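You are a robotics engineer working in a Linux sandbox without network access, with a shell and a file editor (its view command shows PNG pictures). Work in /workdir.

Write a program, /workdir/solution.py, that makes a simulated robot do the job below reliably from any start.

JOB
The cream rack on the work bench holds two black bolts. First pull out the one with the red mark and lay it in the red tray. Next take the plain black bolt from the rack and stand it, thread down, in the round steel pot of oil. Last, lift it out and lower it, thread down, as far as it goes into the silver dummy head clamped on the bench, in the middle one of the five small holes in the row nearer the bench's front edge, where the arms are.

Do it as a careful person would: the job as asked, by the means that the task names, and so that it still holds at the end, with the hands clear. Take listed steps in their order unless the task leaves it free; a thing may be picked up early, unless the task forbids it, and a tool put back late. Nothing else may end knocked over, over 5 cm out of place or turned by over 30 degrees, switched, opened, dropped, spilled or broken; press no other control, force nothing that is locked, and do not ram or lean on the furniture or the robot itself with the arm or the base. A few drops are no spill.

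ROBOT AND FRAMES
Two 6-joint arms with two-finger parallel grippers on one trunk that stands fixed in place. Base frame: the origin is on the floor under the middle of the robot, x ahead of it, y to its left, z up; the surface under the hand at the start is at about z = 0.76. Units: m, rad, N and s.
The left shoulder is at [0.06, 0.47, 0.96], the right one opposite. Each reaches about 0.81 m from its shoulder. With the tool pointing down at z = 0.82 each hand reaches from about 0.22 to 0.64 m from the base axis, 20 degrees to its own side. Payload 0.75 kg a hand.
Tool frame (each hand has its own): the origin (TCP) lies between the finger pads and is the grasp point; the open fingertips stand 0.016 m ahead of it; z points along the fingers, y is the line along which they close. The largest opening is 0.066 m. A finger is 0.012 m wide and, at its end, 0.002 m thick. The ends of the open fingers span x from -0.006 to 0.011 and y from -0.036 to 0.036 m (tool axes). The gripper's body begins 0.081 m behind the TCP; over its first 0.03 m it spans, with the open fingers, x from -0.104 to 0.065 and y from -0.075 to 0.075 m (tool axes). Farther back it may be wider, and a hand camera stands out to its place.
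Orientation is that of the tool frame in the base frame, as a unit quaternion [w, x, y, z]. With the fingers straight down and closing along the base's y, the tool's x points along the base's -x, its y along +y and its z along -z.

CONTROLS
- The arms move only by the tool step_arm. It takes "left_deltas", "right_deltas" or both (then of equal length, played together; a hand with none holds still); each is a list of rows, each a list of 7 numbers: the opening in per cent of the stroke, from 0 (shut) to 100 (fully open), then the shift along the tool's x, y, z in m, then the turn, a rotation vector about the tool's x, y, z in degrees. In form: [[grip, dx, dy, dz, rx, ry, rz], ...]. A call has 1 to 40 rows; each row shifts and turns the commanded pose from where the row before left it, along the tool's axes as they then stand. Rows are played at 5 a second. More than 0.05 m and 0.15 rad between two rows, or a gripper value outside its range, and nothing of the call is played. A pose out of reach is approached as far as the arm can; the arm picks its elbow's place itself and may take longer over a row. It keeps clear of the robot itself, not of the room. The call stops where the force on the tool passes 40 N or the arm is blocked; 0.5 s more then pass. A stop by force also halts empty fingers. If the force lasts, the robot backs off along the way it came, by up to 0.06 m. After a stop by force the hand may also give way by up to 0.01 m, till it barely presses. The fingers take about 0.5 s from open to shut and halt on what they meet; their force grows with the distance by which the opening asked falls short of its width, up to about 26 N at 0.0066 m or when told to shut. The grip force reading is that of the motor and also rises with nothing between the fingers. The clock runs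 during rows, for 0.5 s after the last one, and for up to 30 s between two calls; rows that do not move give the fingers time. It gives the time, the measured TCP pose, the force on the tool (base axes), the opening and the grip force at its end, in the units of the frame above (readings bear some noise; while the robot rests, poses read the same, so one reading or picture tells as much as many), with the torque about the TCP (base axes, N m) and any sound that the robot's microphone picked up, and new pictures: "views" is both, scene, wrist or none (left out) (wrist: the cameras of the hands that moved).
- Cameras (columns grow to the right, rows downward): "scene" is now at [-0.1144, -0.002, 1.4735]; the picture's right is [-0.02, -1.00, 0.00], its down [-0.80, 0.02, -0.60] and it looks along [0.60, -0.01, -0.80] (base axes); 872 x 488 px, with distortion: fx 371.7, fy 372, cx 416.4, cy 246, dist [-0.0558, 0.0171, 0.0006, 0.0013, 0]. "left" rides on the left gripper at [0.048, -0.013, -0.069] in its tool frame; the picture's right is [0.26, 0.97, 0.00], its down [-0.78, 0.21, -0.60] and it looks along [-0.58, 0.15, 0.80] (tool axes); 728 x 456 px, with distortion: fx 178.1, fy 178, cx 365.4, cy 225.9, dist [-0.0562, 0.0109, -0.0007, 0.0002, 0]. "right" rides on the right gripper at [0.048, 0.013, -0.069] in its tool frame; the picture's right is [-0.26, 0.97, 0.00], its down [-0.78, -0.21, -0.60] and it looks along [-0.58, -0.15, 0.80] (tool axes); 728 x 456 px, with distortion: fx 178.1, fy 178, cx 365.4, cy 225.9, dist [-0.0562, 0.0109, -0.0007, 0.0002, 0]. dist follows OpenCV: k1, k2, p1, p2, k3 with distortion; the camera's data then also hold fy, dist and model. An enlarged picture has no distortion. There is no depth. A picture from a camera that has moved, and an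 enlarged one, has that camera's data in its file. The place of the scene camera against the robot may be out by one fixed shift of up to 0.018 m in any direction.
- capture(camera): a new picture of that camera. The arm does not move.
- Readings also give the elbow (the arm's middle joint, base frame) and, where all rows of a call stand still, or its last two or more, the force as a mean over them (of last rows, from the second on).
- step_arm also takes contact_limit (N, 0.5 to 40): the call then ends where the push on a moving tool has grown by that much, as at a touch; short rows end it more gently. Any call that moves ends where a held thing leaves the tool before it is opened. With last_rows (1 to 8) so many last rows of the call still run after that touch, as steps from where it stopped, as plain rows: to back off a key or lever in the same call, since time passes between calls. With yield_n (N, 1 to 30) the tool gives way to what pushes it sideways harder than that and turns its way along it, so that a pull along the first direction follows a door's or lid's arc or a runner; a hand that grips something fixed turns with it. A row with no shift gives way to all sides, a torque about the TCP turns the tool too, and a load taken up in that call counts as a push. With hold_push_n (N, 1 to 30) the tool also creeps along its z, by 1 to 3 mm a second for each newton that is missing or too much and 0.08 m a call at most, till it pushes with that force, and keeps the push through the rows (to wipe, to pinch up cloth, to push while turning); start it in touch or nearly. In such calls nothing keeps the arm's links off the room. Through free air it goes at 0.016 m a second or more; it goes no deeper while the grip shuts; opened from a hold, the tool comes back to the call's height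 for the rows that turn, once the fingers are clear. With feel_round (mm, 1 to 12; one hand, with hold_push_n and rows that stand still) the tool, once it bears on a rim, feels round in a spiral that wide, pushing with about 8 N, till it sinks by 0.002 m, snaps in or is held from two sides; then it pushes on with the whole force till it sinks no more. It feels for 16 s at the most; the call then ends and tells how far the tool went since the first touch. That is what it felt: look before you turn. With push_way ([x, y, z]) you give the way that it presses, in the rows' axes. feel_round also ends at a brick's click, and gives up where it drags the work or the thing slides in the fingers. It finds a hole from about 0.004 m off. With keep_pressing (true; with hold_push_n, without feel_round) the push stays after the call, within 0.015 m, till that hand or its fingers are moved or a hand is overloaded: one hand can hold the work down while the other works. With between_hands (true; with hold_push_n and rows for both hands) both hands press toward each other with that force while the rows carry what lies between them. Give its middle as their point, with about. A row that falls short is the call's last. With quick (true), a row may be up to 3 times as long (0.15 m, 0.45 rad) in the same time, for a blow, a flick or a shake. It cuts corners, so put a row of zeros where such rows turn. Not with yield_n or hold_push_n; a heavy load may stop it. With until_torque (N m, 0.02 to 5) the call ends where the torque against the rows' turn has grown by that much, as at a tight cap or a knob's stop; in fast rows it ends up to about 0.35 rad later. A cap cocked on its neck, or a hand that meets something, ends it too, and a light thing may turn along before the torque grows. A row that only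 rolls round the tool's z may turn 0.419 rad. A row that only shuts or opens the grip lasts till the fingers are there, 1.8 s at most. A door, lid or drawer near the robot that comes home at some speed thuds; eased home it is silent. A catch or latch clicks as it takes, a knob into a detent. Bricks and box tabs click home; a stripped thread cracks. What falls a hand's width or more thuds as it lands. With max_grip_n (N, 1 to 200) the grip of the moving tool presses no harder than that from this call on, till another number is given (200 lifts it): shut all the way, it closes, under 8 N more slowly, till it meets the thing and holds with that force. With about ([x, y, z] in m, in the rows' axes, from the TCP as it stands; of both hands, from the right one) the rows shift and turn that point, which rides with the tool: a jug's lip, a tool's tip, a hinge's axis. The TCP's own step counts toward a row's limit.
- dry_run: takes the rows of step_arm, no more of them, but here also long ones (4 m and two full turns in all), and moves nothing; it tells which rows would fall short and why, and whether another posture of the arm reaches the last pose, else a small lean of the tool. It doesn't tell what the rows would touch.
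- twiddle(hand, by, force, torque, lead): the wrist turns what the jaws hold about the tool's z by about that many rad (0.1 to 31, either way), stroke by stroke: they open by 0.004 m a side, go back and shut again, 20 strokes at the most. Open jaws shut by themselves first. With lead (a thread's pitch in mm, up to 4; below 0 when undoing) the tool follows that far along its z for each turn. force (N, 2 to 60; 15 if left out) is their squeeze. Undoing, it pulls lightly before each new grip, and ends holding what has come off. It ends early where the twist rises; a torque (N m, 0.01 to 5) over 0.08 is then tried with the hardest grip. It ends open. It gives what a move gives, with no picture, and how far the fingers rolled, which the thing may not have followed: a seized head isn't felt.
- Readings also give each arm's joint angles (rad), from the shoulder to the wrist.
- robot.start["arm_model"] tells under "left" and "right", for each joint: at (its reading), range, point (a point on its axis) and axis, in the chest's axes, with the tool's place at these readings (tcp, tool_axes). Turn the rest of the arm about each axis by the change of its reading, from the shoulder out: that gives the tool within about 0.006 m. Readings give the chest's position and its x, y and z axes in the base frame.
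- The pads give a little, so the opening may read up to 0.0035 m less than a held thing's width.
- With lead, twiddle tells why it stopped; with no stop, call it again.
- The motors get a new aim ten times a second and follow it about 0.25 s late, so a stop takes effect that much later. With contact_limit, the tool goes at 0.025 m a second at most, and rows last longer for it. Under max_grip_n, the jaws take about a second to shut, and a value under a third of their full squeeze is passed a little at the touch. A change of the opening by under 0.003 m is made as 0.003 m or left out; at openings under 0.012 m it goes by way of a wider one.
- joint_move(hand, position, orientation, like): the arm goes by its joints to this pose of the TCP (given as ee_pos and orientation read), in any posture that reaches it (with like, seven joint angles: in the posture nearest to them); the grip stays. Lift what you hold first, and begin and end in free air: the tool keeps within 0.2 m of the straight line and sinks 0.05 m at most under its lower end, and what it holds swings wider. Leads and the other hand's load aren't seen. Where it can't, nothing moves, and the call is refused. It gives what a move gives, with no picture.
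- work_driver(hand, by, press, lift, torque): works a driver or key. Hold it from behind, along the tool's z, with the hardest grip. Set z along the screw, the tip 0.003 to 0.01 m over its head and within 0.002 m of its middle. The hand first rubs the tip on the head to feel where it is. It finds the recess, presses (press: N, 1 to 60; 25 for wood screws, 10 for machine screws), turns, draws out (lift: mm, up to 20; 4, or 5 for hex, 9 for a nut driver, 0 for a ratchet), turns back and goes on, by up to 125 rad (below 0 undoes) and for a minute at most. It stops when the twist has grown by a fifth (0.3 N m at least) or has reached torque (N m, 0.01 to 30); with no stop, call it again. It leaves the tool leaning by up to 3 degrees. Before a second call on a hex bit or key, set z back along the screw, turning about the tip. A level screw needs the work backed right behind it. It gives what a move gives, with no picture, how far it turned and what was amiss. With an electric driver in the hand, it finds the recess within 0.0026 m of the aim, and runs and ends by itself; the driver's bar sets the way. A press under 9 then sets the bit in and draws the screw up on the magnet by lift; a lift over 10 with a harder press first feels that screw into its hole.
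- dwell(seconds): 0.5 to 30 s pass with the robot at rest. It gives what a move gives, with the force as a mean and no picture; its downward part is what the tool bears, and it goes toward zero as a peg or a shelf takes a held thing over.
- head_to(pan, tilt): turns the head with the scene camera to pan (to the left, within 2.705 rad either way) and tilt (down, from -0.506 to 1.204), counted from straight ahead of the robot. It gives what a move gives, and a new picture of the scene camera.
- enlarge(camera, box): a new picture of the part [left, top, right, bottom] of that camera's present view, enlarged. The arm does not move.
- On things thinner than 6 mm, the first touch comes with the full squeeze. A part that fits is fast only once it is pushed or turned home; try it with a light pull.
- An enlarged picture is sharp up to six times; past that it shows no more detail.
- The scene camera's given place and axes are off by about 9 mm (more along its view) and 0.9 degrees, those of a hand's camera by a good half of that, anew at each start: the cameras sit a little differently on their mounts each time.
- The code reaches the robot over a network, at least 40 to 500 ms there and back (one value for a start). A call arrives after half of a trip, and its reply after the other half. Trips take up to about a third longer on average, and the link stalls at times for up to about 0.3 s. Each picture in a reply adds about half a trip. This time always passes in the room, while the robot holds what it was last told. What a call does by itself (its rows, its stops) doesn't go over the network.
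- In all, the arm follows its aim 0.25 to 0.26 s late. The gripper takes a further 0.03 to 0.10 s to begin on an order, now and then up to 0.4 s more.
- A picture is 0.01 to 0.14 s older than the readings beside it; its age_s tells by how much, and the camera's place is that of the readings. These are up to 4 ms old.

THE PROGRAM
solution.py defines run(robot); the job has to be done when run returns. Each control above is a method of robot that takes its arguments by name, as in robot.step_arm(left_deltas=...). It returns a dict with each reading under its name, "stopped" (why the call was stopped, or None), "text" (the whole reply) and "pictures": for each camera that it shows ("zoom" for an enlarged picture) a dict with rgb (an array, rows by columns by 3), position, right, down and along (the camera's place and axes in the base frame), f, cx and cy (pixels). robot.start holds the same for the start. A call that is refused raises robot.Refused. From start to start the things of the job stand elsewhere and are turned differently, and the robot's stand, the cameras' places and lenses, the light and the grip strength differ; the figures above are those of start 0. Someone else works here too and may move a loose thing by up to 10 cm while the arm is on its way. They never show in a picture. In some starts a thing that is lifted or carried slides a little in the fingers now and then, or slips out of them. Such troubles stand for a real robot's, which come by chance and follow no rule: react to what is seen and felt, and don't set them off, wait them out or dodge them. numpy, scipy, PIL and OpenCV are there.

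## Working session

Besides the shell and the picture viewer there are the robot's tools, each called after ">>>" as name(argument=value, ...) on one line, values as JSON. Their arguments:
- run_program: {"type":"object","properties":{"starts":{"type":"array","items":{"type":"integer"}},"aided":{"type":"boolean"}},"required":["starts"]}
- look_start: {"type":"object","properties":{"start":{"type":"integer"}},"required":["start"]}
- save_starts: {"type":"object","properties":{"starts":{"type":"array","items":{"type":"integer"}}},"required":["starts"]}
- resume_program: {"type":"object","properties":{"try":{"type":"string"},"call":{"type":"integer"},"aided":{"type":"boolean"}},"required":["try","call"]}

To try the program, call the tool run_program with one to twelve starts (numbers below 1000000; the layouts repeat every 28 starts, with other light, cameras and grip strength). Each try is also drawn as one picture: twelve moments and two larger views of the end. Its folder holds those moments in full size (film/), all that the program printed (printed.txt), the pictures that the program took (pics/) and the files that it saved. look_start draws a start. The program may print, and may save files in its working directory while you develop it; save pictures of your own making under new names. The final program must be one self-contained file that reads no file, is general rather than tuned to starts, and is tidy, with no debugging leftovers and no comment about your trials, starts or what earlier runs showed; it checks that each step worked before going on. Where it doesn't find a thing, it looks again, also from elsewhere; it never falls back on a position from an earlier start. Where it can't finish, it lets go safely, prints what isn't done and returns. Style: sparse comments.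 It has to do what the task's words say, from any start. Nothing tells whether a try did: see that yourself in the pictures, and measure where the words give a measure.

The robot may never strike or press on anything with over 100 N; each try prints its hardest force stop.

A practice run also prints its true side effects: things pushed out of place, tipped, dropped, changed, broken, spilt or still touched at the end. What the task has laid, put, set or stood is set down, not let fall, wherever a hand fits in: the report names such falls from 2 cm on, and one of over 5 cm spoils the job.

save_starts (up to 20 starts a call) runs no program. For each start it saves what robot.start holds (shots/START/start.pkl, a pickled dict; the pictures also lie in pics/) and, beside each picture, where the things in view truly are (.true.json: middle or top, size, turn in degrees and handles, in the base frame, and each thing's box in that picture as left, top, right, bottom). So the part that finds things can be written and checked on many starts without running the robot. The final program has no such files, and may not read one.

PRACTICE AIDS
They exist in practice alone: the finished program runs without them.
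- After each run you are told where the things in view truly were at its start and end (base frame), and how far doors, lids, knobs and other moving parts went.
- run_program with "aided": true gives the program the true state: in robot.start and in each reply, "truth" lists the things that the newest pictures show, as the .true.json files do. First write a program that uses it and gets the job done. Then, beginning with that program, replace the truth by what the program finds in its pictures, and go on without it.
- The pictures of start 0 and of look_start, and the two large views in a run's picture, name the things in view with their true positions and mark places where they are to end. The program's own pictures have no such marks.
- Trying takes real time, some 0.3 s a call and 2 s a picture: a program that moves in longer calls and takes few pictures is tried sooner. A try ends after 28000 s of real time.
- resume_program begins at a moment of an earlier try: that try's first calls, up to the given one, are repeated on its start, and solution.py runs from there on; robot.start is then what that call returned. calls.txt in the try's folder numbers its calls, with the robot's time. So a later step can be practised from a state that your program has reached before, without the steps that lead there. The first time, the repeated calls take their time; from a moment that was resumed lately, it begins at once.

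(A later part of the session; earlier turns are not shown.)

>>> run_program(starts=[5012,5042,5073,5103,5133,5164,5194,5224,5255,5285,5315,5347])

```text
start 5012: the program ran to its end; ended at 435 s after 183 calls; force stops 0; side effects: none; picture: runs/056_start5012/film.png
truly, at the start (base frame, m): red-marked reject bolt middle [0.55, -0.312, 0.837], turned 48.0 degrees; reject tray top [0.302, 0.04, 0.764], turned -42.0 degrees; head bolt middle [0.5, -0.268, 0.837], turned -90.0 degrees; steel oil pot middle [0.335, -0.163, 0.79], turned -160.0 degrees; red parts tray middle [0.302, 0.04, 0.78], turned -42.0 degrees; dummy head on the bench middle [0.63, 0.033, 0.843], turned -90.0 degrees; probe tool zero button middle [0.518, 0.403, 1.016], slid to -0.0 (shut 0.0, open 0.004); right seat foot middle [0.52, 0.391, 0.89], slid to -0.0 (shut 0.0, open 0.003); probe tool slide switch middle [0.518, 0.447, 1.016], slid to 0.0 (shut 0.0, open 0.012)
truly, at the end (base frame, m): red-marked reject bolt middle [0.301, 0.042, 0.771], turned -125.0 degrees; reject tray top [0.302, 0.04, 0.764], turned -42.0 degrees; head bolt middle [0.582, 0.045, 0.843], turned -52.0 degrees; steel oil pot middle [0.335, -0.163, 0.79], turned -160.0 degrees; probe tool zero button middle [0.518, 0.403, 1.016], slid to -0.0 (shut 0.0, open 0.004); probe tool slide switch middle [0.518, 0.447, 1.016], slid to 0.0 (shut 0.0, open 0.012); multi-probe tool middle [0.531, 0.535, 0.973], turned -90.0 degrees; right seat foot middle [0.52, 0.391, 0.89], slid to -0.0 (shut 0.0, open 0.003); fourth probe middle [0.52, 0.439, 0.845], slid to -0.0 (shut 0.0, open 0.014); black run-in button middle [0.515, -0.402, 0.836], slid to -0.0 (shut 0.0, open 0.004); green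 run-out button middle [0.515, -0.462, 0.836], slid to -0.0 (shut 0.0, open 0.004); third probe middle [0.52, 0.535, 0.845], slid to -0.0 (shut 0.0, open 0.014); second probe middle [0.52, 0.631, 0.845], slid to -0.0 (shut 0.0, open 0.014); main switch middle [0.655, -0.432, 0.844], turned to 90.0 degrees (shut 0.0, open 90.0)
truly, parts that move: probe tool zero button slides from 0 (shut) to 4 (open) mm: -0 at the start, -0 to -0 on the way, -0 at the end; right seat foot slides from 0 (shut) to 3 (open) mm: -0 at the start, -0 to -0 on the way, -0 at the end; probe tool slide switch slides from 0 (shut) to 12 (open) mm: 0 at the start, 0 to 0 on the way, 0 at the end; black run-in button slides from 0 (shut) to 4 (open) mm: -0 at the start, -0 to -0 on the way, -0 at the end; green run-out button slides from 0 (shut) to 4 (open) mm: -0 at the start, -0 to -0 on the way, -0 at the end; main switch turns from 0 (shut) to 90 (open) degrees: 90 at the start, 90 to 90 on the way, 90 at the end; fourth probe slides from 0 (shut) to 14 (open) mm: -0 at the start, -0 to -0 on the way, -0 at the end; third probe slides from 0 (shut) to 14 (open) mm: -0 at the start, -0 to -0 on the way, -0 at the end
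Done

start 5042: the program ran to its end; ended at 453 s after 220 calls; force stops 0; side effects: none; picture: runs/056_start5042/film.png
truly, at the start (base frame, m): red-marked reject bolt middle [0.55, -0.262, 0.837], turned 48.0 degrees; reject tray top [0.375, 0.022, 0.764], turned 158.0 degrees; head bolt middle [0.5, -0.218, 0.837], turned -90.0 degrees; steel oil pot middle [0.343, -0.192, 0.79], turned 7.0 degrees; red parts tray middle [0.375, 0.022, 0.78], turned 158.0 degrees; black run-in button middle [0.515, -0.353, 0.836], slid to -0.0 (shut 0.0, open 0.004); dummy head on the bench middle [0.63, 0.083, 0.843], turned -90.0 degrees; green run-out button middle [0.515, -0.413, 0.836], slid to -0.0 (shut 0.0, open 0.004)
truly, at the end (base frame, m): red-marked reject bolt middle [0.375, 0.023, 0.771], turned 61.0 degrees; reject tray top [0.375, 0.022, 0.764], turned 158.0 degrees; head bolt middle [0.582, 0.095, 0.843], turned -50.0 degrees; steel oil pot middle [0.343, -0.192, 0.79], turned 7.0 degrees; probe tool zero button middle [0.518, 0.453, 1.016], slid to -0.0 (shut 0.0, open 0.004); probe tool slide switch middle [0.518, 0.497, 1.016], slid to 0.0 (shut 0.0, open 0.012); right seat foot middle [0.52, 0.441, 0.89], slid to -0.0 (shut 0.0, open 0.003); multi-probe tool middle [0.531, 0.585, 0.973], turned -90.0 degrees; green run-out button middle [0.515, -0.413, 0.836], slid to -0.0 (shut 0.0, open 0.004); fifth probe middle [0.52, 0.393, 0.845], slid to -0.0 (shut 0.0, open 0.014); black run-in button middle [0.515, -0.353, 0.836], slid to -0.0 (shut 0.0, open 0.004); fourth probe middle [0.52, 0.489, 0.845], slid to -0.0 (shut 0.0, open 0.014); third probe middle [0.52, 0.585, 0.845], slid to -0.0 (shut 0.0, open 0.014);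 second probe middle [0.52, 0.681, 0.845], slid to -0.0 (shut 0.0, open 0.014); main switch middle [0.655, -0.383, 0.844], turned to 90.0 degrees (shut 0.0, open 90.0)
truly, parts that move: black run-in button slides from 0 (shut) to 4 (open) mm: -0 at the start, -0 to -0 on the way, -0 at the end; green run-out button slides from 0 (shut) to 4 (open) mm: -0 at the start, -0 to -0 on the way, -0 at the end; main switch turns from 0 (shut) to 90 (open) degrees: 90 at the start, 90 to 90 on the way, 90 at the end; probe tool zero button slides from 0 (shut) to 4 (open) mm: -0 at the start, -0 to -0 on the way, -0 at the end; probe tool slide switch slides from 0 (shut) to 12 (open) mm: 0 at the start, 0 to 0 on the way, 0 at the end; right seat foot slides from 0 (shut) to 3 (open) mm: -0 at the start, -0 to -0 on the way, -0 at the end; fourth probe slides from 0 (shut) to 14 (open) mm: -0 at the start, -0 to -0 on the way, -0 at the end; third probe slides from 0 (shut) to 14 (open) mm: -0 at the start, -0 to -0 on the way, -0 at the end
Done

start 5073: the program ran to its end; ended at 998 s after 409 calls; force stops 0; side effects: none; picture: runs/056_start5073/film.png
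truly, at the start (base frame, m): red-marked reject bolt middle [0.55, -0.312, 0.837], turned 48.0 degrees; reject tray top [0.343, 0.229, 0.764], turned 120.0 degrees; head bolt middle [0.5, -0.268, 0.837], turned -90.0 degrees; steel oil pot middle [0.404, -0.001, 0.79], turned -30.0 degrees; red parts tray middle [0.343, 0.229, 0.78], turned 120.0 degrees; dummy head on the bench middle [0.63, 0.033, 0.843], turned -90.0 degrees; probe tool zero button middle [0.518, 0.403, 1.016], slid to -0.0 (shut 0.0, open 0.004); right seat foot middle [0.52, 0.391, 0.89], slid to -0.0 (shut 0.0, open 0.003); probe tool slide switch middle [0.518, 0.447, 1.016], slid to 0.0 (shut 0.0, open 0.012); black run-in button middle [0.515, -0.403, 0.836], slid to -0.0 (shut 0.0, open 0.004); fourth probe middle [0.52, 0.439, 0.845], slid to -0.0 (shut 0.0, open 0.014); green run-out button middle [0.515, -0.463, 0.836], slid to -0.0 (shut 0.0, open 0.004)
truly, at the end (base frame, m): red-marked reject bolt middle [0.342, 0.232, 0.771], turned 33.0 degrees; reject tray top [0.343, 0.229, 0.764], turned 120.0 degrees; head bolt middle [0.582, 0.046, 0.843], turned -64.0 degrees; steel oil pot middle [0.404, -0.001, 0.79], turned -29.0 degrees; dummy head on the bench front row third hole top [0.583, 0.045, 0.772], turned -90.0 degrees; probe tool zero button middle [0.518, 0.403, 1.016], slid to -0.0 (shut 0.0, open 0.004); probe tool slide switch middle [0.518, 0.447, 1.016], slid to 0.0 (shut 0.0, open 0.012); multi-probe tool middle [0.531, 0.535, 0.973], turned -90.0 degrees; fourth probe middle [0.52, 0.439, 0.845], slid to -0.0 (shut 0.0, open 0.014); black run-in button middle [0.515, -0.403, 0.836], slid to -0.0 (shut 0.0, open 0.004); green run-out button middle [0.515, -0.463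, 0.836], slid to -0.0 (shut 0.0, open 0.004); fifth probe middle [0.52, 0.343, 0.845], slid to -0.0 (shut 0.0, open 0.014); third probe middle [0.52, 0.535, 0.845], slid to -0.0 (shut 0.0, open 0.014); red parts tray middle [0.343, 0.229, 0.78], turned 120.0 degrees; second probe middle [0.52, 0.631, 0.845], slid to -0.0 (shut 0.0, open 0.014); main switch middle [0.655, -0.433, 0.844], turned to 90.0 degrees (shut 0.0, open 90.0)
truly, parts that move: probe tool zero button slides from 0 (shut) to 4 (open) mm: -0 at the start, -0 to -0 on the way, -0 at the end; right seat foot slides from 0 (shut) to 3 (open) mm: -0 at the start, -0 to -0 on the way, -0 at the end; probe tool slide switch slides from 0 (shut) to 12 (open) mm: 0 at the start, 0 to 0 on the way, 0 at the end; black run-in button slides from 0 (shut) to 4 (open) mm: -0 at the start, -0 to -0 on the way, -0 at the end; fourth probe slides from 0 (shut) to 14 (open) mm: -0 at the start, -0 to -0 on the way, -0 at the end; green run-out button slides from 0 (shut) to 4 (open) mm: -0 at the start, -0 to -0 on the way, -0 at the end; main switch turns from 0 (shut) to 90 (open) degrees: 90 at the start, 90 to 90 on the way, 90 at the end; third probe slides from 0 (shut) to 14 (open) mm: -0 at the start, -0 to -0 on the way, -0 at the end
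Trouble: the plain bolt slipped out of the left hand
Trouble: the plain bolt slipped out of the left hand
Trouble: the plain bolt is 0.005 m off its place
Trouble: the plain bolt is 0.006 m off its place
Trouble: the plain bolt is 0.011 m off its place
Trouble: the plain bolt is 0.014 m off its place
Trouble: the plain bolt slipped out of the left hand
Done

start 5103: the program ran to its end; ended at 435 s after 198 calls; force stops 0; side effects: none; picture: runs/056_start5103/film.png
truly, at the start (base frame, m): red-marked reject bolt middle [0.55, -0.262, 0.837], turned 48.0 degrees; reject tray top [0.369, 0.231, 0.764], turned 152.0 degrees; head bolt middle [0.5, -0.218, 0.837], turned -90.0 degrees; steel oil pot middle [0.4, 0.049, 0.79], turned -140.0 degrees; red parts tray middle [0.369, 0.231, 0.78], turned 152.0 degrees; probe tool zero button middle [0.518, 0.453, 1.016], slid to -0.0 (shut 0.0, open 0.004); dummy head on the bench middle [0.63, 0.083, 0.843], turned -90.0 degrees; black run-in button middle [0.515, -0.353, 0.836], slid to -0.0 (shut 0.0, open 0.004); right seat foot middle [0.52, 0.441, 0.89], slid to -0.0 (shut 0.0, open 0.003); green run-out button middle [0.515, -0.413, 0.836], slid to -0.0 (shut 0.0, open 0.004); probe tool slide switch middle [0.518, 0.497, 1.016], slid to 0.0 (shut 0.0, open 0.012); bolt rack middle [0.6, -0.24, 0.79], turned -90.0 degrees; fourth probe middle [0.52, 0.489, 0.845], slid to -0.0 (shut 0.0, open 0.014)
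truly, at the end (base frame, m): red-marked reject bolt middle [0.366, 0.234, 0.771], turned 65.0 degrees; reject tray top [0.369, 0.231, 0.764], turned 152.0 degrees; head bolt middle [0.582, 0.094, 0.843], turned -29.0 degrees; steel oil pot middle [0.4, 0.049, 0.79], turned -140.0 degrees; probe tool zero button middle [0.518, 0.453, 1.016], slid to -0.0 (shut 0.0, open 0.004); probe tool slide switch middle [0.518, 0.497, 1.016], slid to 0.0 (shut 0.0, open 0.012); right seat foot middle [0.52, 0.441, 0.89], slid to -0.0 (shut 0.0, open 0.003); multi-probe tool middle [0.531, 0.585, 0.973], turned -90.0 degrees; green run-out button middle [0.515, -0.413, 0.836], slid to -0.0 (shut 0.0, open 0.004); fourth probe middle [0.52, 0.489, 0.845], slid to -0.0 (shut 0.0, open 0.014); black run-in button middle [0.515, -0.353, 0.836], slid to -0.0 (shut 0.0, open 0.004); third probe middle [0.52, 0.585, 0.845], slid to -0.0 (shut 0.0, open 0.014); red parts tray middle [0.369, 0.231, 0.78], turned 152.0 degrees; second probe middle [0.52, 0.681, 0.845], slid to -0.0 (shut 0.0, open 0.014); left seat foot middle [0.52, 0.729, 0.89], slid to -0.0 (shut 0.0, open 0.003); main switch middle [0.655, -0.383, 0.844], turned to 90.0 degrees (shut 0.0, open 90.0)
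truly, parts that move: probe tool zero button slides from 0 (shut) to 4 (open) mm: -0 at the start, -0 to -0 on the way, -0 at the end; black run-in button slides from 0 (shut) to 4 (open) mm: -0 at the start, -0 to -0 on the way, -0 at the end; right seat foot slides from 0 (shut) to 3 (open) mm: -0 at the start, -0 to -0 on the way, -0 at the end; green run-out button slides from 0 (shut) to 4 (open) mm: -0 at the start, -0 to -0 on the way, -0 at the end; probe tool slide switch slides from 0 (shut) to 12 (open) mm: 0 at the start, 0 to 0 on the way, 0 at the end; fourth probe slides from 0 (shut) to 14 (open) mm: -0 at the start, -0 to -0 on the way, -0 at the end; main switch turns from 0 (shut) to 90 (open) degrees: 90 at the start, 90 to 90 on the way, 90 at the end; third probe slides from 0 (shut) to 14 (open) mm: -0 at the start, -0 to -0 on the way, -0 at the end
Done

start 5133: the program ran to its end; ended at 412 s after 203 calls; force stops 0; side effects: none; picture: runs/056_start5133/film.png
truly, at the start (base frame, m): red-marked reject bolt middle [0.55, -0.312, 0.837], turned 48.0 degrees; reject tray top [0.388, 0.132, 0.764], turned -47.0 degrees; head bolt middle [0.5, -0.268, 0.837], turned -90.0 degrees; steel oil pot middle [0.363, -0.21, 0.79], turned 71.0 degrees; red parts tray middle [0.388, 0.132, 0.78], turned -47.0 degrees; black run-in button middle [0.515, -0.403, 0.836], slid to -0.0 (shut 0.0, open 0.004); green run-out button middle [0.515, -0.463, 0.836], slid to -0.0 (shut 0.0, open 0.004); bolt rack middle [0.6, -0.29, 0.79], turned -90.0 degrees; dummy head on the bench middle [0.63, 0.033, 0.843], turned -90.0 degrees; main switch middle [0.655, -0.433, 0.844], turned to 90.0 degrees (shut 0.0, open 90.0)
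truly, at the end (base frame, m): red-marked reject bolt middle [0.388, 0.135, 0.771], turned 41.0 degrees; reject tray top [0.388, 0.132, 0.764], turned -47.0 degrees; head bolt middle [0.583, 0.044, 0.843], turned -75.0 degrees; steel oil pot middle [0.363, -0.21, 0.79], turned 71.0 degrees; probe tool zero button middle [0.518, 0.403, 1.016], slid to -0.0 (shut 0.0, open 0.004); probe tool slide switch middle [0.518, 0.447, 1.016], slid to 0.0 (shut 0.0, open 0.012); multi-probe tool middle [0.531, 0.535, 0.973], turned -90.0 degrees; right seat foot middle [0.52, 0.391, 0.89], slid to -0.0 (shut 0.0, open 0.003); fourth probe middle [0.52, 0.439, 0.845], slid to -0.0 (shut 0.0, open 0.014); black run-in button middle [0.515, -0.403, 0.836], slid to -0.0 (shut 0.0, open 0.004); green run-out button middle [0.515, -0.463, 0.836], slid to -0.0 (shut 0.0, open 0.004); third probe middle [0.52, 0.535, 0.845], slid to -0.0 (shut 0.0, open 0.014); second probe middle [0.52, 0.631, 0.845], slid to -0.0 (shut 0.0, open 0.014); main switch middle [0.655, -0.433, 0.844], turned to 90.0 degrees (shut 0.0, open 90.0); red parts tray middle [0.388, 0.132, 0.78], turned -47.0 degrees
truly, parts that move: black run-in button slides from 0 (shut) to 4 (open) mm: -0 at the start, -0 to -0 on the way, -0 at the end; green run-out button slides from 0 (shut) to 4 (open) mm: -0 at the start, -0 to -0 on the way, -0 at the end; main switch turns from 0 (shut) to 90 (open) degrees: 90 at the start, 90 to 90 on the way, 90 at the end; probe tool zero button slides from 0 (shut) to 4 (open) mm: -0 at the start, -0 to -0 on the way, -0 at the end; probe tool slide switch slides from 0 (shut) to 12 (open) mm: 0 at the start, 0 to 0 on the way, 0 at the end; fourth probe slides from 0 (shut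) to 14 (open) mm: -0 at the start, -0 to -0 on the way, -0 at the end; third probe slides from 0 (shut) to 14 (open) mm: -0 at the start, -0 to -0 on the way, -0 at the end; left seat foot slides from 0 (shut) to 3 (open) mm: -0 at the start, -0 to -0 on the way, -0 at the end
Done

start 5164: the program ran to its end; ended at 429 s after 200 calls; force stops 0; side effects: none; picture: runs/056_start5164/film.png
truly, at the start (base frame, m): red-marked reject bolt middle [0.55, -0.312, 0.837], turned 48.0 degrees; reject tray top [0.377, 0.215, 0.764], turned -133.0 degrees; head bolt middle [0.5, -0.268, 0.837], turned -90.0 degrees; steel oil pot middle [0.306, -0.257, 0.79], turned -143.0 degrees; black run-in button middle [0.515, -0.403, 0.836], slid to -0.0 (shut 0.0, open 0.004); red parts tray middle [0.377, 0.215, 0.78], turned -133.0 degrees; green run-out button middle [0.515, -0.463, 0.836], slid to -0.0 (shut 0.0, open 0.004); bolt rack middle [0.6, -0.29, 0.79], turned -90.0 degrees; dummy head on the bench middle [0.63, 0.033, 0.843], turned -90.0 degrees; main switch middle [0.655, -0.433, 0.844], turned to 90.0 degrees (shut 0.0, open 90.0); probe tool zero button middle [0.518, 0.403, 1.016], slid to -0.0 (shut 0.0, open 0.004)
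truly, at the end (base frame, m): red-marked reject bolt middle [0.379, 0.217, 0.771], turned -42.0 degrees; reject tray top [0.377, 0.215, 0.764], turned -133.0 degrees; head bolt middle [0.582, 0.044, 0.843], turned -109.0 degrees; steel oil pot middle [0.306, -0.257, 0.79], turned -143.0 degrees; dummy head on the bench front row third hole top [0.583, 0.045, 0.772], turned -90.0 degrees; probe tool zero button middle [0.518, 0.403, 1.016], slid to -0.0 (shut 0.0, open 0.004); probe tool slide switch middle [0.518, 0.447, 1.016], slid to 0.0 (shut 0.0, open 0.012); multi-probe tool middle [0.531, 0.535, 0.973], turned -90.0 degrees; black run-in button middle [0.515, -0.403, 0.836], slid to -0.0 (shut 0.0, open 0.004); fourth probe middle [0.52, 0.439, 0.845], slid to -0.0 (shut 0.0, open 0.014); green run-out button middle [0.515, -0.463, 0.836], slid to -0.0 (shut 0.0, open 0.004); third probe middle [0.52, 0.535, 0.845], slid to -0.0 (shut 0.0, open 0.014); red parts tray middle [0.377, 0.215, 0.78], turned -133.0 degrees; second probe middle [0.52, 0.631, 0.845], slid to -0.0 (shut 0.0, open 0.014); main switch middle [0.655, -0.433, 0.844], turned to 90.0 degrees (shut 0.0, open 90.0)
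truly, parts that move: black run-in button slides from 0 (shut) to 4 (open) mm: -0 at the start, -0 to -0 on the way, -0 at the end; green run-out button slides from 0 (shut) to 4 (open) mm: -0 at the start, -0 to -0 on the way, -0 at the end; main switch turns from 0 (shut) to 90 (open) degrees: 90 at the start, 90 to 90 on the way, 90 at the end; probe tool zero button slides from 0 (shut) to 4 (open) mm: -0 at the start, -0 to -0 on the way, -0 at the end; probe tool slide switch slides from 0 (shut) to 12 (open) mm: 0 at the start, 0 to 0 on the way, 0 at the end; right seat foot slides from 0 (shut) to 3 (open) mm: -0 at the start, -0 to -0 on the way, -0 at the end; fourth probe slides from 0 (shut) to 14 (open) mm: -0 at the start, -0 to -0 on the way, -0 at the end; third probe slides from 0 (shut) to 14 (open) mm: -0 at the start, -0 to -0 on the way, -0 at the end
Done

start 5194: the program ran to its end; ended at 391 s after 177 calls; force stops 0; side effects: none; picture: runs/056_start5194/film.png
truly, at the start (base frame, m): red-marked reject bolt middle [0.55, -0.312, 0.837], turned 48.0 degrees; reject tray top [0.379, 0.115, 0.764], turned 67.0 degrees; head bolt middle [0.5, -0.268, 0.837], turned -90.0 degrees; steel oil pot middle [0.407, -0.051, 0.79], turned -77.0 degrees; black run-in button middle [0.515, -0.402, 0.836], slid to -0.0 (shut 0.0, open 0.004); red parts tray middle [0.379, 0.115, 0.78], turned 67.0 degrees; green run-out button middle [0.515, -0.462, 0.836], slid to -0.0 (shut 0.0, open 0.004); bolt rack middle [0.6, -0.29, 0.79], turned -90.0 degrees; probe tool zero button middle [0.518, 0.403, 1.016], slid to -0.0 (shut 0.0, open 0.004); main switch middle [0.655, -0.432, 0.844], turned to 90.0 degrees (shut 0.0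, open 90.0); fifth probe middle [0.52, 0.343, 0.845], slid to -0.0 (shut 0.0, open 0.014); dummy head on the bench middle [0.63, 0.033, 0.843], turned -90.0 degrees; probe tool slide switch middle [0.518, 0.447, 1.016], slid to 0.0 (shut 0.0, open 0.012)
truly, at the end (base frame, m): red-marked reject bolt middle [0.381, 0.117, 0.771], turned 164.0 degrees; reject tray top [0.379, 0.115, 0.764], turned 67.0 degrees; head bolt middle [0.583, 0.046, 0.843], turned -5.0 degrees; steel oil pot middle [0.407, -0.051, 0.79], turned -77.0 degrees; probe tool zero button middle [0.518, 0.403, 1.016], slid to -0.0 (shut 0.0, open 0.004); probe tool slide switch middle [0.518, 0.447, 1.016], slid to 0.0 (shut 0.0, open 0.012); multi-probe tool middle [0.531, 0.535, 0.973], turned -90.0 degrees; fourth probe middle [0.52, 0.439, 0.845], slid to -0.0 (shut 0.0, open 0.014); black run-in button middle [0.515, -0.402, 0.836], slid to -0.0 (shut 0.0, open 0.004); green run-out button middle [0.515, -0.462, 0.836], slid to -0.0 (shut 0.0, open 0.004); third probe middle [0.52, 0.535, 0.845], slid to -0.0 (shut 0.0, open 0.014); second probe middle [0.52, 0.631, 0.845], slid to -0.0 (shut 0.0, open 0.014); main switch middle [0.655, -0.432, 0.844], turned to 90.0 degrees (shut 0.0, open 90.0)
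truly, parts that move: black run-in button slides from 0 (shut) to 4 (open) mm: -0 at the start, -0 to -0 on the way, -0 at the end; green run-out button slides from 0 (shut) to 4 (open) mm: -0 at the start, -0 to -0 on the way, -0 at the end; probe tool zero button slides from 0 (shut) to 4 (open) mm: -0 at the start, -0 to -0 on the way, -0 at the end; main switch turns from 0 (shut) to 90 (open) degrees: 90 at the start, 90 to 90 on the way, 90 at the end; fifth probe slides from 0 (shut) to 14 (open) mm: -0 at the start, -0 to -0 on the way, -0 at the end; probe tool slide switch slides from 0 (shut) to 12 (open) mm: 0 at the start, 0 to 0 on the way, 0 at the end; fourth probe slides from 0 (shut) to 14 (open) mm: -0 at the start, -0 to -0 on the way, -0 at the end; third probe slides from 0 (shut) to 14 (open) mm: -0 at the start, -0 to -0 on the way, -0 at the end
Done

start 5224: the program ran to its end; ended at 373 s after 177 calls; force stops 0; side effects: none; picture: runs/056_start5224/film.png
truly, at the start (base frame, m): red-marked reject bolt middle [0.6, -0.262, 0.837], turned 48.0 degrees; reject tray top [0.323, 0.113, 0.764], turned -62.0 degrees; head bolt middle [0.55, -0.218, 0.837], turned -90.0 degrees; steel oil pot middle [0.353, -0.111, 0.79], turned -21.0 degrees; red parts tray middle [0.323, 0.113, 0.78], turned -62.0 degrees; dummy head on the bench middle [0.68, 0.083, 0.843], turned -90.0 degrees; probe tool zero button middle [0.568, 0.453, 1.016], slid to -0.0 (shut 0.0, open 0.004); right seat foot middle [0.57, 0.441, 0.89], slid to -0.0 (shut 0.0, open 0.003)
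truly, at the end (base frame, m): red-marked reject bolt middle [0.324, 0.119, 0.771], turned -148.0 degrees; reject tray top [0.323, 0.113, 0.764], turned -62.0 degrees; head bolt middle [0.633, 0.095, 0.843], turned -29.0 degrees; steel oil pot middle [0.353, -0.111, 0.79], turned -21.0 degrees; probe tool zero button middle [0.568, 0.453, 1.016], slid to -0.0 (shut 0.0, open 0.004); probe tool slide switch middle [0.568, 0.497, 1.016], slid to 0.0 (shut 0.0, open 0.012); right seat foot middle [0.57, 0.441, 0.89], slid to -0.0 (shut 0.0, open 0.003); multi-probe tool middle [0.581, 0.585, 0.973], turned -90.0 degrees; green run-out button middle [0.565, -0.412, 0.836], slid to -0.0 (shut 0.0, open 0.004); fourth probe middle [0.57, 0.489, 0.845], slid to -0.0 (shut 0.0, open 0.014); black run-in button middle [0.565, -0.352, 0.836], slid to -0.0 (shut 0.0, open 0.004); third probe middle [0.57, 0.585, 0.845], slid to -0.0 (shut 0.0, open 0.014)
truly, parts that move: probe tool zero button slides from 0 (shut) to 4 (open) mm: -0 at the start, -0 to -0 on the way, -0 at the end; right seat foot slides from 0 (shut) to 3 (open) mm: -0 at the start, -0 to -0 on the way, -0 at the end; green run-out button slides from 0 (shut) to 4 (open) mm: -0 at the start, -0 to -0 on the way, -0 at the end; black run-in button slides from 0 (shut) to 4 (open) mm: -0 at the start, -0 to -0 on the way, -0 at the end; probe tool slide switch slides from 0 (shut) to 12 (open) mm: 0 at the start, 0 to 0 on the way, 0 at the end; fourth probe slides from 0 (shut) to 14 (open) mm: -0 at the start, -0 to -0 on the way, -0 at the end; third probe slides from 0 (shut) to 14 (open) mm: -0 at the start, -0 to -0 on the way, -0 at the end; fifth probe slides from 0 (shut) to 14 (open) mm: -0 at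 the start, -0 to -0 on the way, -0 at the end
Done

start 5255: the program ran to its end; ended at 409 s after 189 calls; force stops 0; side effects: none; picture: runs/056_start5255/film.png
truly, at the start (base frame, m): red-marked reject bolt middle [0.55, -0.312, 0.837], turned 48.0 degrees; reject tray top [0.415, 0.12, 0.764], turned 106.0 degrees; head bolt middle [0.5, -0.268, 0.837], turned -90.0 degrees; steel oil pot middle [0.297, -0.182, 0.79], turned -23.0 degrees; red parts tray middle [0.415, 0.12, 0.78], turned 106.0 degrees; dummy head on the bench middle [0.63, 0.033, 0.843], turned -90.0 degrees; probe tool zero button middle [0.518, 0.403, 1.016], slid to -0.0 (shut 0.0, open 0.004)
truly, at the end (base frame, m): red-marked reject bolt middle [0.443, 0.13, 0.771], turned 26.0 degrees; reject tray top [0.415, 0.12, 0.764], turned 106.0 degrees; head bolt middle [0.583, 0.045, 0.843], turned -10.0 degrees; steel oil pot middle [0.297, -0.182, 0.79], turned -23.0 degrees; probe tool zero button middle [0.518, 0.403, 1.016], slid to -0.0 (shut 0.0, open 0.004); probe tool slide switch middle [0.518, 0.447, 1.016], slid to 0.0 (shut 0.0, open 0.012); multi-probe tool middle [0.531, 0.535, 0.973], turned -90.0 degrees; fourth probe middle [0.52, 0.439, 0.845], slid to -0.0 (shut 0.0, open 0.014); black run-in button middle [0.515, -0.402, 0.836], slid to -0.0 (shut 0.0, open 0.004); green run-out button middle [0.515, -0.462, 0.836], slid to -0.0 (shut 0.0, open 0.004); fifth probe middle [0.52, 0.343, 0.845], slid to -0.0 (shut 0.0, open 0.014); third probe middle [0.52, 0.535, 0.845], slid to -0.0 (shut 0.0, open 0.014); second probe middle [0.52, 0.631, 0.845], slid to -0.0 (shut 0.0, open 0.014); main switch middle [0.655, -0.432, 0.844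], turned to 90.0 degrees (shut 0.0, open 90.0)
truly, parts that move: probe tool zero button slides from 0 (shut) to 4 (open) mm: -0 at the start, -0 to -0 on the way, -0 at the end; black run-in button slides from 0 (shut) to 4 (open) mm: -0 at the start, -0 to -0 on the way, -0 at the end; green run-out button slides from 0 (shut) to 4 (open) mm: -0 at the start, -0 to -0 on the way, -0 at the end; main switch turns from 0 (shut) to 90 (open) degrees: 90 at the start, 90 to 90 on the way, 90 at the end; probe tool slide switch slides from 0 (shut) to 12 (open) mm: 0 at the start, 0 to 0 on the way, 0 at the end; fourth probe slides from 0 (shut) to 14 (open) mm: -0 at the start, -0 to -0 on the way, -0 at the end; third probe slides from 0 (shut) to 14 (open) mm: -0 at the start, -0 to -0 on the way, -0 at the end; second probe slides from 0 (shut) to 14 (open) mm: -0 at the start, -0 to -0 on the way, -0 at the end
Done

start 5285: the program ran to its end; ended at 364 s after 183 calls; force stops 0; side effects: none; picture: runs/056_start5285/film.png
truly, at the start (base frame, m): red-marked reject bolt middle [0.55, -0.312, 0.837], turned 48.0 degrees; reject tray top [0.388, 0.104, 0.764], turned -111.0 degrees; head bolt middle [0.5, -0.268, 0.837], turned -90.0 degrees; steel oil pot middle [0.325, -0.186, 0.79], turned 145.0 degrees; red parts tray middle [0.388, 0.104, 0.78], turned -111.0 degrees; black run-in button middle [0.515, -0.403, 0.836], slid to -0.0 (shut 0.0, open 0.004); green run-out button middle [0.515, -0.463, 0.836], slid to -0.0 (shut 0.0, open 0.004); dummy head on the bench middle [0.63, 0.033, 0.843], turned -90.0 degrees; bolt rack middle [0.6, -0.29, 0.79], turned -90.0 degrees; probe tool zero button middle [0.518, 0.403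, 1.016], slid to -0.0 (shut 0.0, open 0.004)
truly, at the end (base frame, m): red-marked reject bolt middle [0.389, 0.106, 0.771], turned -180.0 degrees; reject tray top [0.388, 0.104, 0.764], turned -111.0 degrees; head bolt middle [0.583, 0.044, 0.843], turned -50.0 degrees; steel oil pot middle [0.325, -0.186, 0.79], turned 145.0 degrees; probe tool zero button middle [0.518, 0.403, 1.016], slid to -0.0 (shut 0.0, open 0.004); probe tool slide switch middle [0.518, 0.447, 1.016], slid to 0.0 (shut 0.0, open 0.012); multi-probe tool middle [0.531, 0.535, 0.973], turned -90.0 degrees; right seat foot middle [0.52, 0.391, 0.89], slid to -0.0 (shut 0.0, open 0.003); fourth probe middle [0.52, 0.439, 0.845], slid to -0.0 (shut 0.0, open 0.014); black run-in button middle [0.515, -0.403, 0.836], slid to -0.0 (shut 0.0, open 0.004); green run-out button middle [0.515, -0.463, 0.836], slid to -0.0 (shut 0.0, open 0.004); third probe middle [0.52, 0.535, 0.845], slid to -0.0 (shut 0.0, open 0.014); second probe middle [0.52, 0.631, 0.845], slid to -0.0 (shut 0.0, open 0.014); main switch middle [0.655, -0.433, 0.844], turned to 90.0 degrees (shut 0.0, open 90.0)
truly, parts that move: black run-in button slides from 0 (shut) to 4 (open) mm: -0 at the start, -0 to -0 on the way, -0 at the end; green run-out button slides from 0 (shut) to 4 (open) mm: -0 at the start, -0 to -0 on the way, -0 at the end; probe tool zero button slides from 0 (shut) to 4 (open) mm: -0 at the start, -0 to -0 on the way, -0 at the end; main switch turns from 0 (shut) to 90 (open) degrees: 90 at the start, 90 to 90 on the way, 90 at the end; probe tool slide switch slides from 0 (shut) to 12 (open) mm: 0 at the start, 0 to 0 on the way, 0 at the end; right seat foot slides from 0 (shut) to 3 (open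) mm: -0 at the start, -0 to -0 on the way, -0 at the end; fourth probe slides from 0 (shut) to 14 (open) mm: -0 at the start, -0 to -0 on the way, -0 at the end; third probe slides from 0 (shut) to 14 (open) mm: -0 at the start, -0 to -0 on the way, -0 at the end
Done

start 5315: the program ran to its end; ended at 411 s after 179 calls; force stops 0; side effects: none; picture: runs/056_start5315/film.png
truly, at the start (base frame, m): red-marked reject bolt middle [0.55, -0.212, 0.837], turned 48.0 degrees; reject tray top [0.304, 0.179, 0.764], turned 108.0 degrees; head bolt middle [0.5, -0.168, 0.837], turned -90.0 degrees; steel oil pot middle [0.39, -0.123, 0.79], turned 22.0 degrees; red parts tray middle [0.304, 0.179, 0.78], turned 108.0 degrees; black run-in button middle [0.515, -0.302, 0.836], slid to -0.0 (shut 0.0, open 0.004); dummy head on the bench middle [0.63, 0.133, 0.843], turned -90.0 degrees; green run-out button middle [0.515, -0.362, 0.836], slid to -0.0 (shut 0.0, open 0.004); bolt rack middle [0.6, -0.19, 0.79], turned -90.0 degrees; probe tool zero button middle [0.518, 0.503, 1.016], slid to -0.0 (shut 0.0, open 0.004); main switch middle [0.655, -0.332, 0.844], turned to 90.0 degrees (shut 0.0, open 90.0)
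truly, at the end (base frame, m): red-marked reject bolt middle [0.314, 0.184, 0.771], turned -159.0 degrees; reject tray top [0.304, 0.179, 0.764], turned 108.0 degrees; head bolt middle [0.582, 0.145, 0.843], turned -58.0 degrees; steel oil pot middle [0.39, -0.123, 0.79], turned 22.0 degrees; probe tool zero button middle [0.518, 0.503, 1.016], slid to -0.0 (shut 0.0, open 0.004); right seat foot middle [0.52, 0.491, 0.89], slid to -0.0 (shut 0.0, open 0.003); fifth probe middle [0.52, 0.443, 0.845], slid to -0.0 (shut 0.0, open 0.014); multi-probe tool middle [0.531, 0.635, 0.973], turned -90.0 degrees; green run-out button middle [0.515, -0.362, 0.836], slid to -0.0 (shut 0.0, open 0.004); fourth probe middle [0.52, 0.539, 0.845], slid to -0.0 (shut 0.0, open 0.014); black run-in button middle [0.515, -0.302, 0.836], slid to -0.0 (shut 0.0, open 0.004); third probe middle [0.52, 0.635, 0.845], slid to -0.0 (shut 0.0, open 0.014); red parts tray middle [0.304, 0.179, 0.78], turned 108.0 degrees
truly, parts that move: black run-in button slides from 0 (shut) to 4 (open) mm: -0 at the start, -0 to -0 on the way, -0 at the end; green run-out button slides from 0 (shut) to 4 (open) mm: -0 at the start, -0 to -0 on the way, -0 at the end; probe tool zero button slides from 0 (shut) to 4 (open) mm: -0 at the start, -0 to -0 on the way, -0 at the end; main switch turns from 0 (shut) to 90 (open) degrees: 90 at the start, 90 to 90 on the way, 90 at the end; probe tool slide switch slides from 0 (shut) to 12 (open) mm: 0 at the start, 0 to 0 on the way, 0 at the end; fourth probe slides from 0 (shut) to 14 (open) mm: -0 at the start, -0 to -0 on the way, -0 at the end; third probe slides from 0 (shut) to 14 (open) mm: -0 at the start, -0 to -0 on the way, -0 at the end; red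 emergency stop button slides from 0 (shut) to 8 (open) mm: 0 at the start, 0 to 0 on the way, 0 at the end
Done

start 5347: the program ran to its end; ended at 602 s after 263 calls; force stops 0; side effects: none; picture: runs/056_start5347/film.png
truly, at the start (base frame, m): red-marked reject bolt middle [0.55, -0.212, 0.837], turned 48.0 degrees; reject tray top [0.39, 0.096, 0.764], turned -2.0 degrees; head bolt middle [0.5, -0.168, 0.837], turned -90.0 degrees; steel oil pot middle [0.291, -0.056, 0.79], turned -56.0 degrees; black run-in button middle [0.515, -0.303, 0.836], slid to -0.0 (shut 0.0, open 0.004); green run-out button middle [0.515, -0.363, 0.836], slid to -0.0 (shut 0.0, open 0.004); red parts tray middle [0.39, 0.096, 0.78], turned -2.0 degrees; bolt rack middle [0.6, -0.19, 0.79], turned -90.0 degrees; main switch middle [0.655, -0.333, 0.844], turned to 90.0 degrees (shut 0.0, open 90.0); dummy head on the bench middle [0.63, 0.133, 0.843], turned -90.0 degrees; red emergency stop button middle [0.75, -0.333, 0.857], slid to 0.0 (shut 0.0, open 0.008)
truly, at the end (base frame, m): red-marked reject bolt middle [0.399, 0.107, 0.771], turned -87.0 degrees; reject tray top [0.393, 0.096, 0.764], turned -2.0 degrees; head bolt middle [0.583, 0.144, 0.843], turned -22.0 degrees; steel oil pot middle [0.291, -0.056, 0.79], turned -56.0 degrees; probe tool zero button middle [0.518, 0.503, 1.016], slid to -0.0 (shut 0.0, open 0.004); multi-probe tool middle [0.531, 0.635, 0.973], turned -90.0 degrees; green run-out button middle [0.515, -0.363, 0.836], slid to -0.0 (shut 0.0, open 0.004); fourth probe middle [0.52, 0.539, 0.845], slid to -0.0 (shut 0.0, open 0.014); black run-in button middle [0.515, -0.303, 0.836], slid to -0.0 (shut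 0.0, open 0.004); third probe middle [0.52, 0.635, 0.845], slid to -0.0 (shut 0.0, open 0.014)
truly, parts that move: black run-in button slides from 0 (shut) to 4 (open) mm: -0 at the start, -0 to -0 on the way, -0 at the end; green run-out button slides from 0 (shut) to 4 (open) mm: -0 at the start, -0 to -0 on the way, -0 at the end; main switch turns from 0 (shut) to 90 (open) degrees: 90 at the start, 90 to 90 on the way, 90 at the end; red emergency stop button slides from 0 (shut) to 8 (open) mm: 0 at the start, 0 to 0 on the way, 0 at the end; probe tool zero button slides from 0 (shut) to 4 (open) mm: -0 at the start, -0 to -0 on the way, -0 at the end; probe tool slide switch slides from 0 (shut) to 12 (open) mm: 0 at the start, 0 to 0 on the way, 0 at the end; right seat foot slides from 0 (shut) to 3 (open) mm: -0 at the start, -0 to -0 on the way, -0 at the end; fourth probe slides from 0 (shut) to 14 (open) mm: -0 at the start, -0 to -0 on the way, -0 at the end
Done
```

```bash
cd /workdir && cp solution.py tmp/fallback_056.py; cat dev/potpics.py; python3 dev/potpics.py 056; ls runs/056_start5073; cut -c1-150 runs/056_start5073/calls.txt | sed -n 1,12p
```

```text
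import sys,glob,os
from PIL import Image, ImageDraw
def index(run):
    calls=[l.split() for l in open(run+'/calls.txt')]
    pics=sorted(p for p in glob.glob(run+'/pics/*.png') if not os.path.basename(p).startswith('000'))
    shots=[c for c in calls if c[3] in('enlarge','capture','head_to')]
    assert len(pics)==len(shots),(len(pics),len(shots))
    return calls,{int(c[0]):p for c,p in zip(shots,pics)}
if __name__=='__main__':
    ims=[]
    for run in sorted(glob.glob('/workdir/runs/%s_*'%sys.argv[1])):
        calls,pic=index(run)
        for a,b in zip(calls,calls[1:]):
            if b[3]=='dwell' and float(b[1])-float(a[1])>2.3 and a[3]=='step_arm':
                n=int(b[0]); d=next(int(c[0]) for c in calls[n:] if c[3]=='dwell')
                ims.append((os.path.basename(run),pic[d+2]))
    w,h=420,263;cols=4
    m=Image.new('RGB',(cols*w,-(-len(ims)//cols)*h))
    for i,(r,f) in enumerate(ims):
        im=Image.open(f).convert('RGB').rotate(180).resize((w,h),Image.LANCZOS)
        ImageDraw.Draw(im).text((4,4),r+' '+os.path.basename(f),fill=(255,255,0)); m.paste(im,((i%cols)*w,(i//cols)*h))
    m.save('/workdir/tmp/m2.png')
calls.txt
film
film.png
pics
printed.txt
solution.py
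1 1.0 s joint_move
2 5.3 s step_arm
3 6.4 s joint_move
4 7.5 s joint_move
5 13.1 s step_arm
6 14.2 s joint_move
7 15.7 s head_to
8 16.4 s enlarge
9 17.0 s enlarge
10 17.9 s enlarge
11 23.0 s step_arm
12 24.2 s joint_move
```

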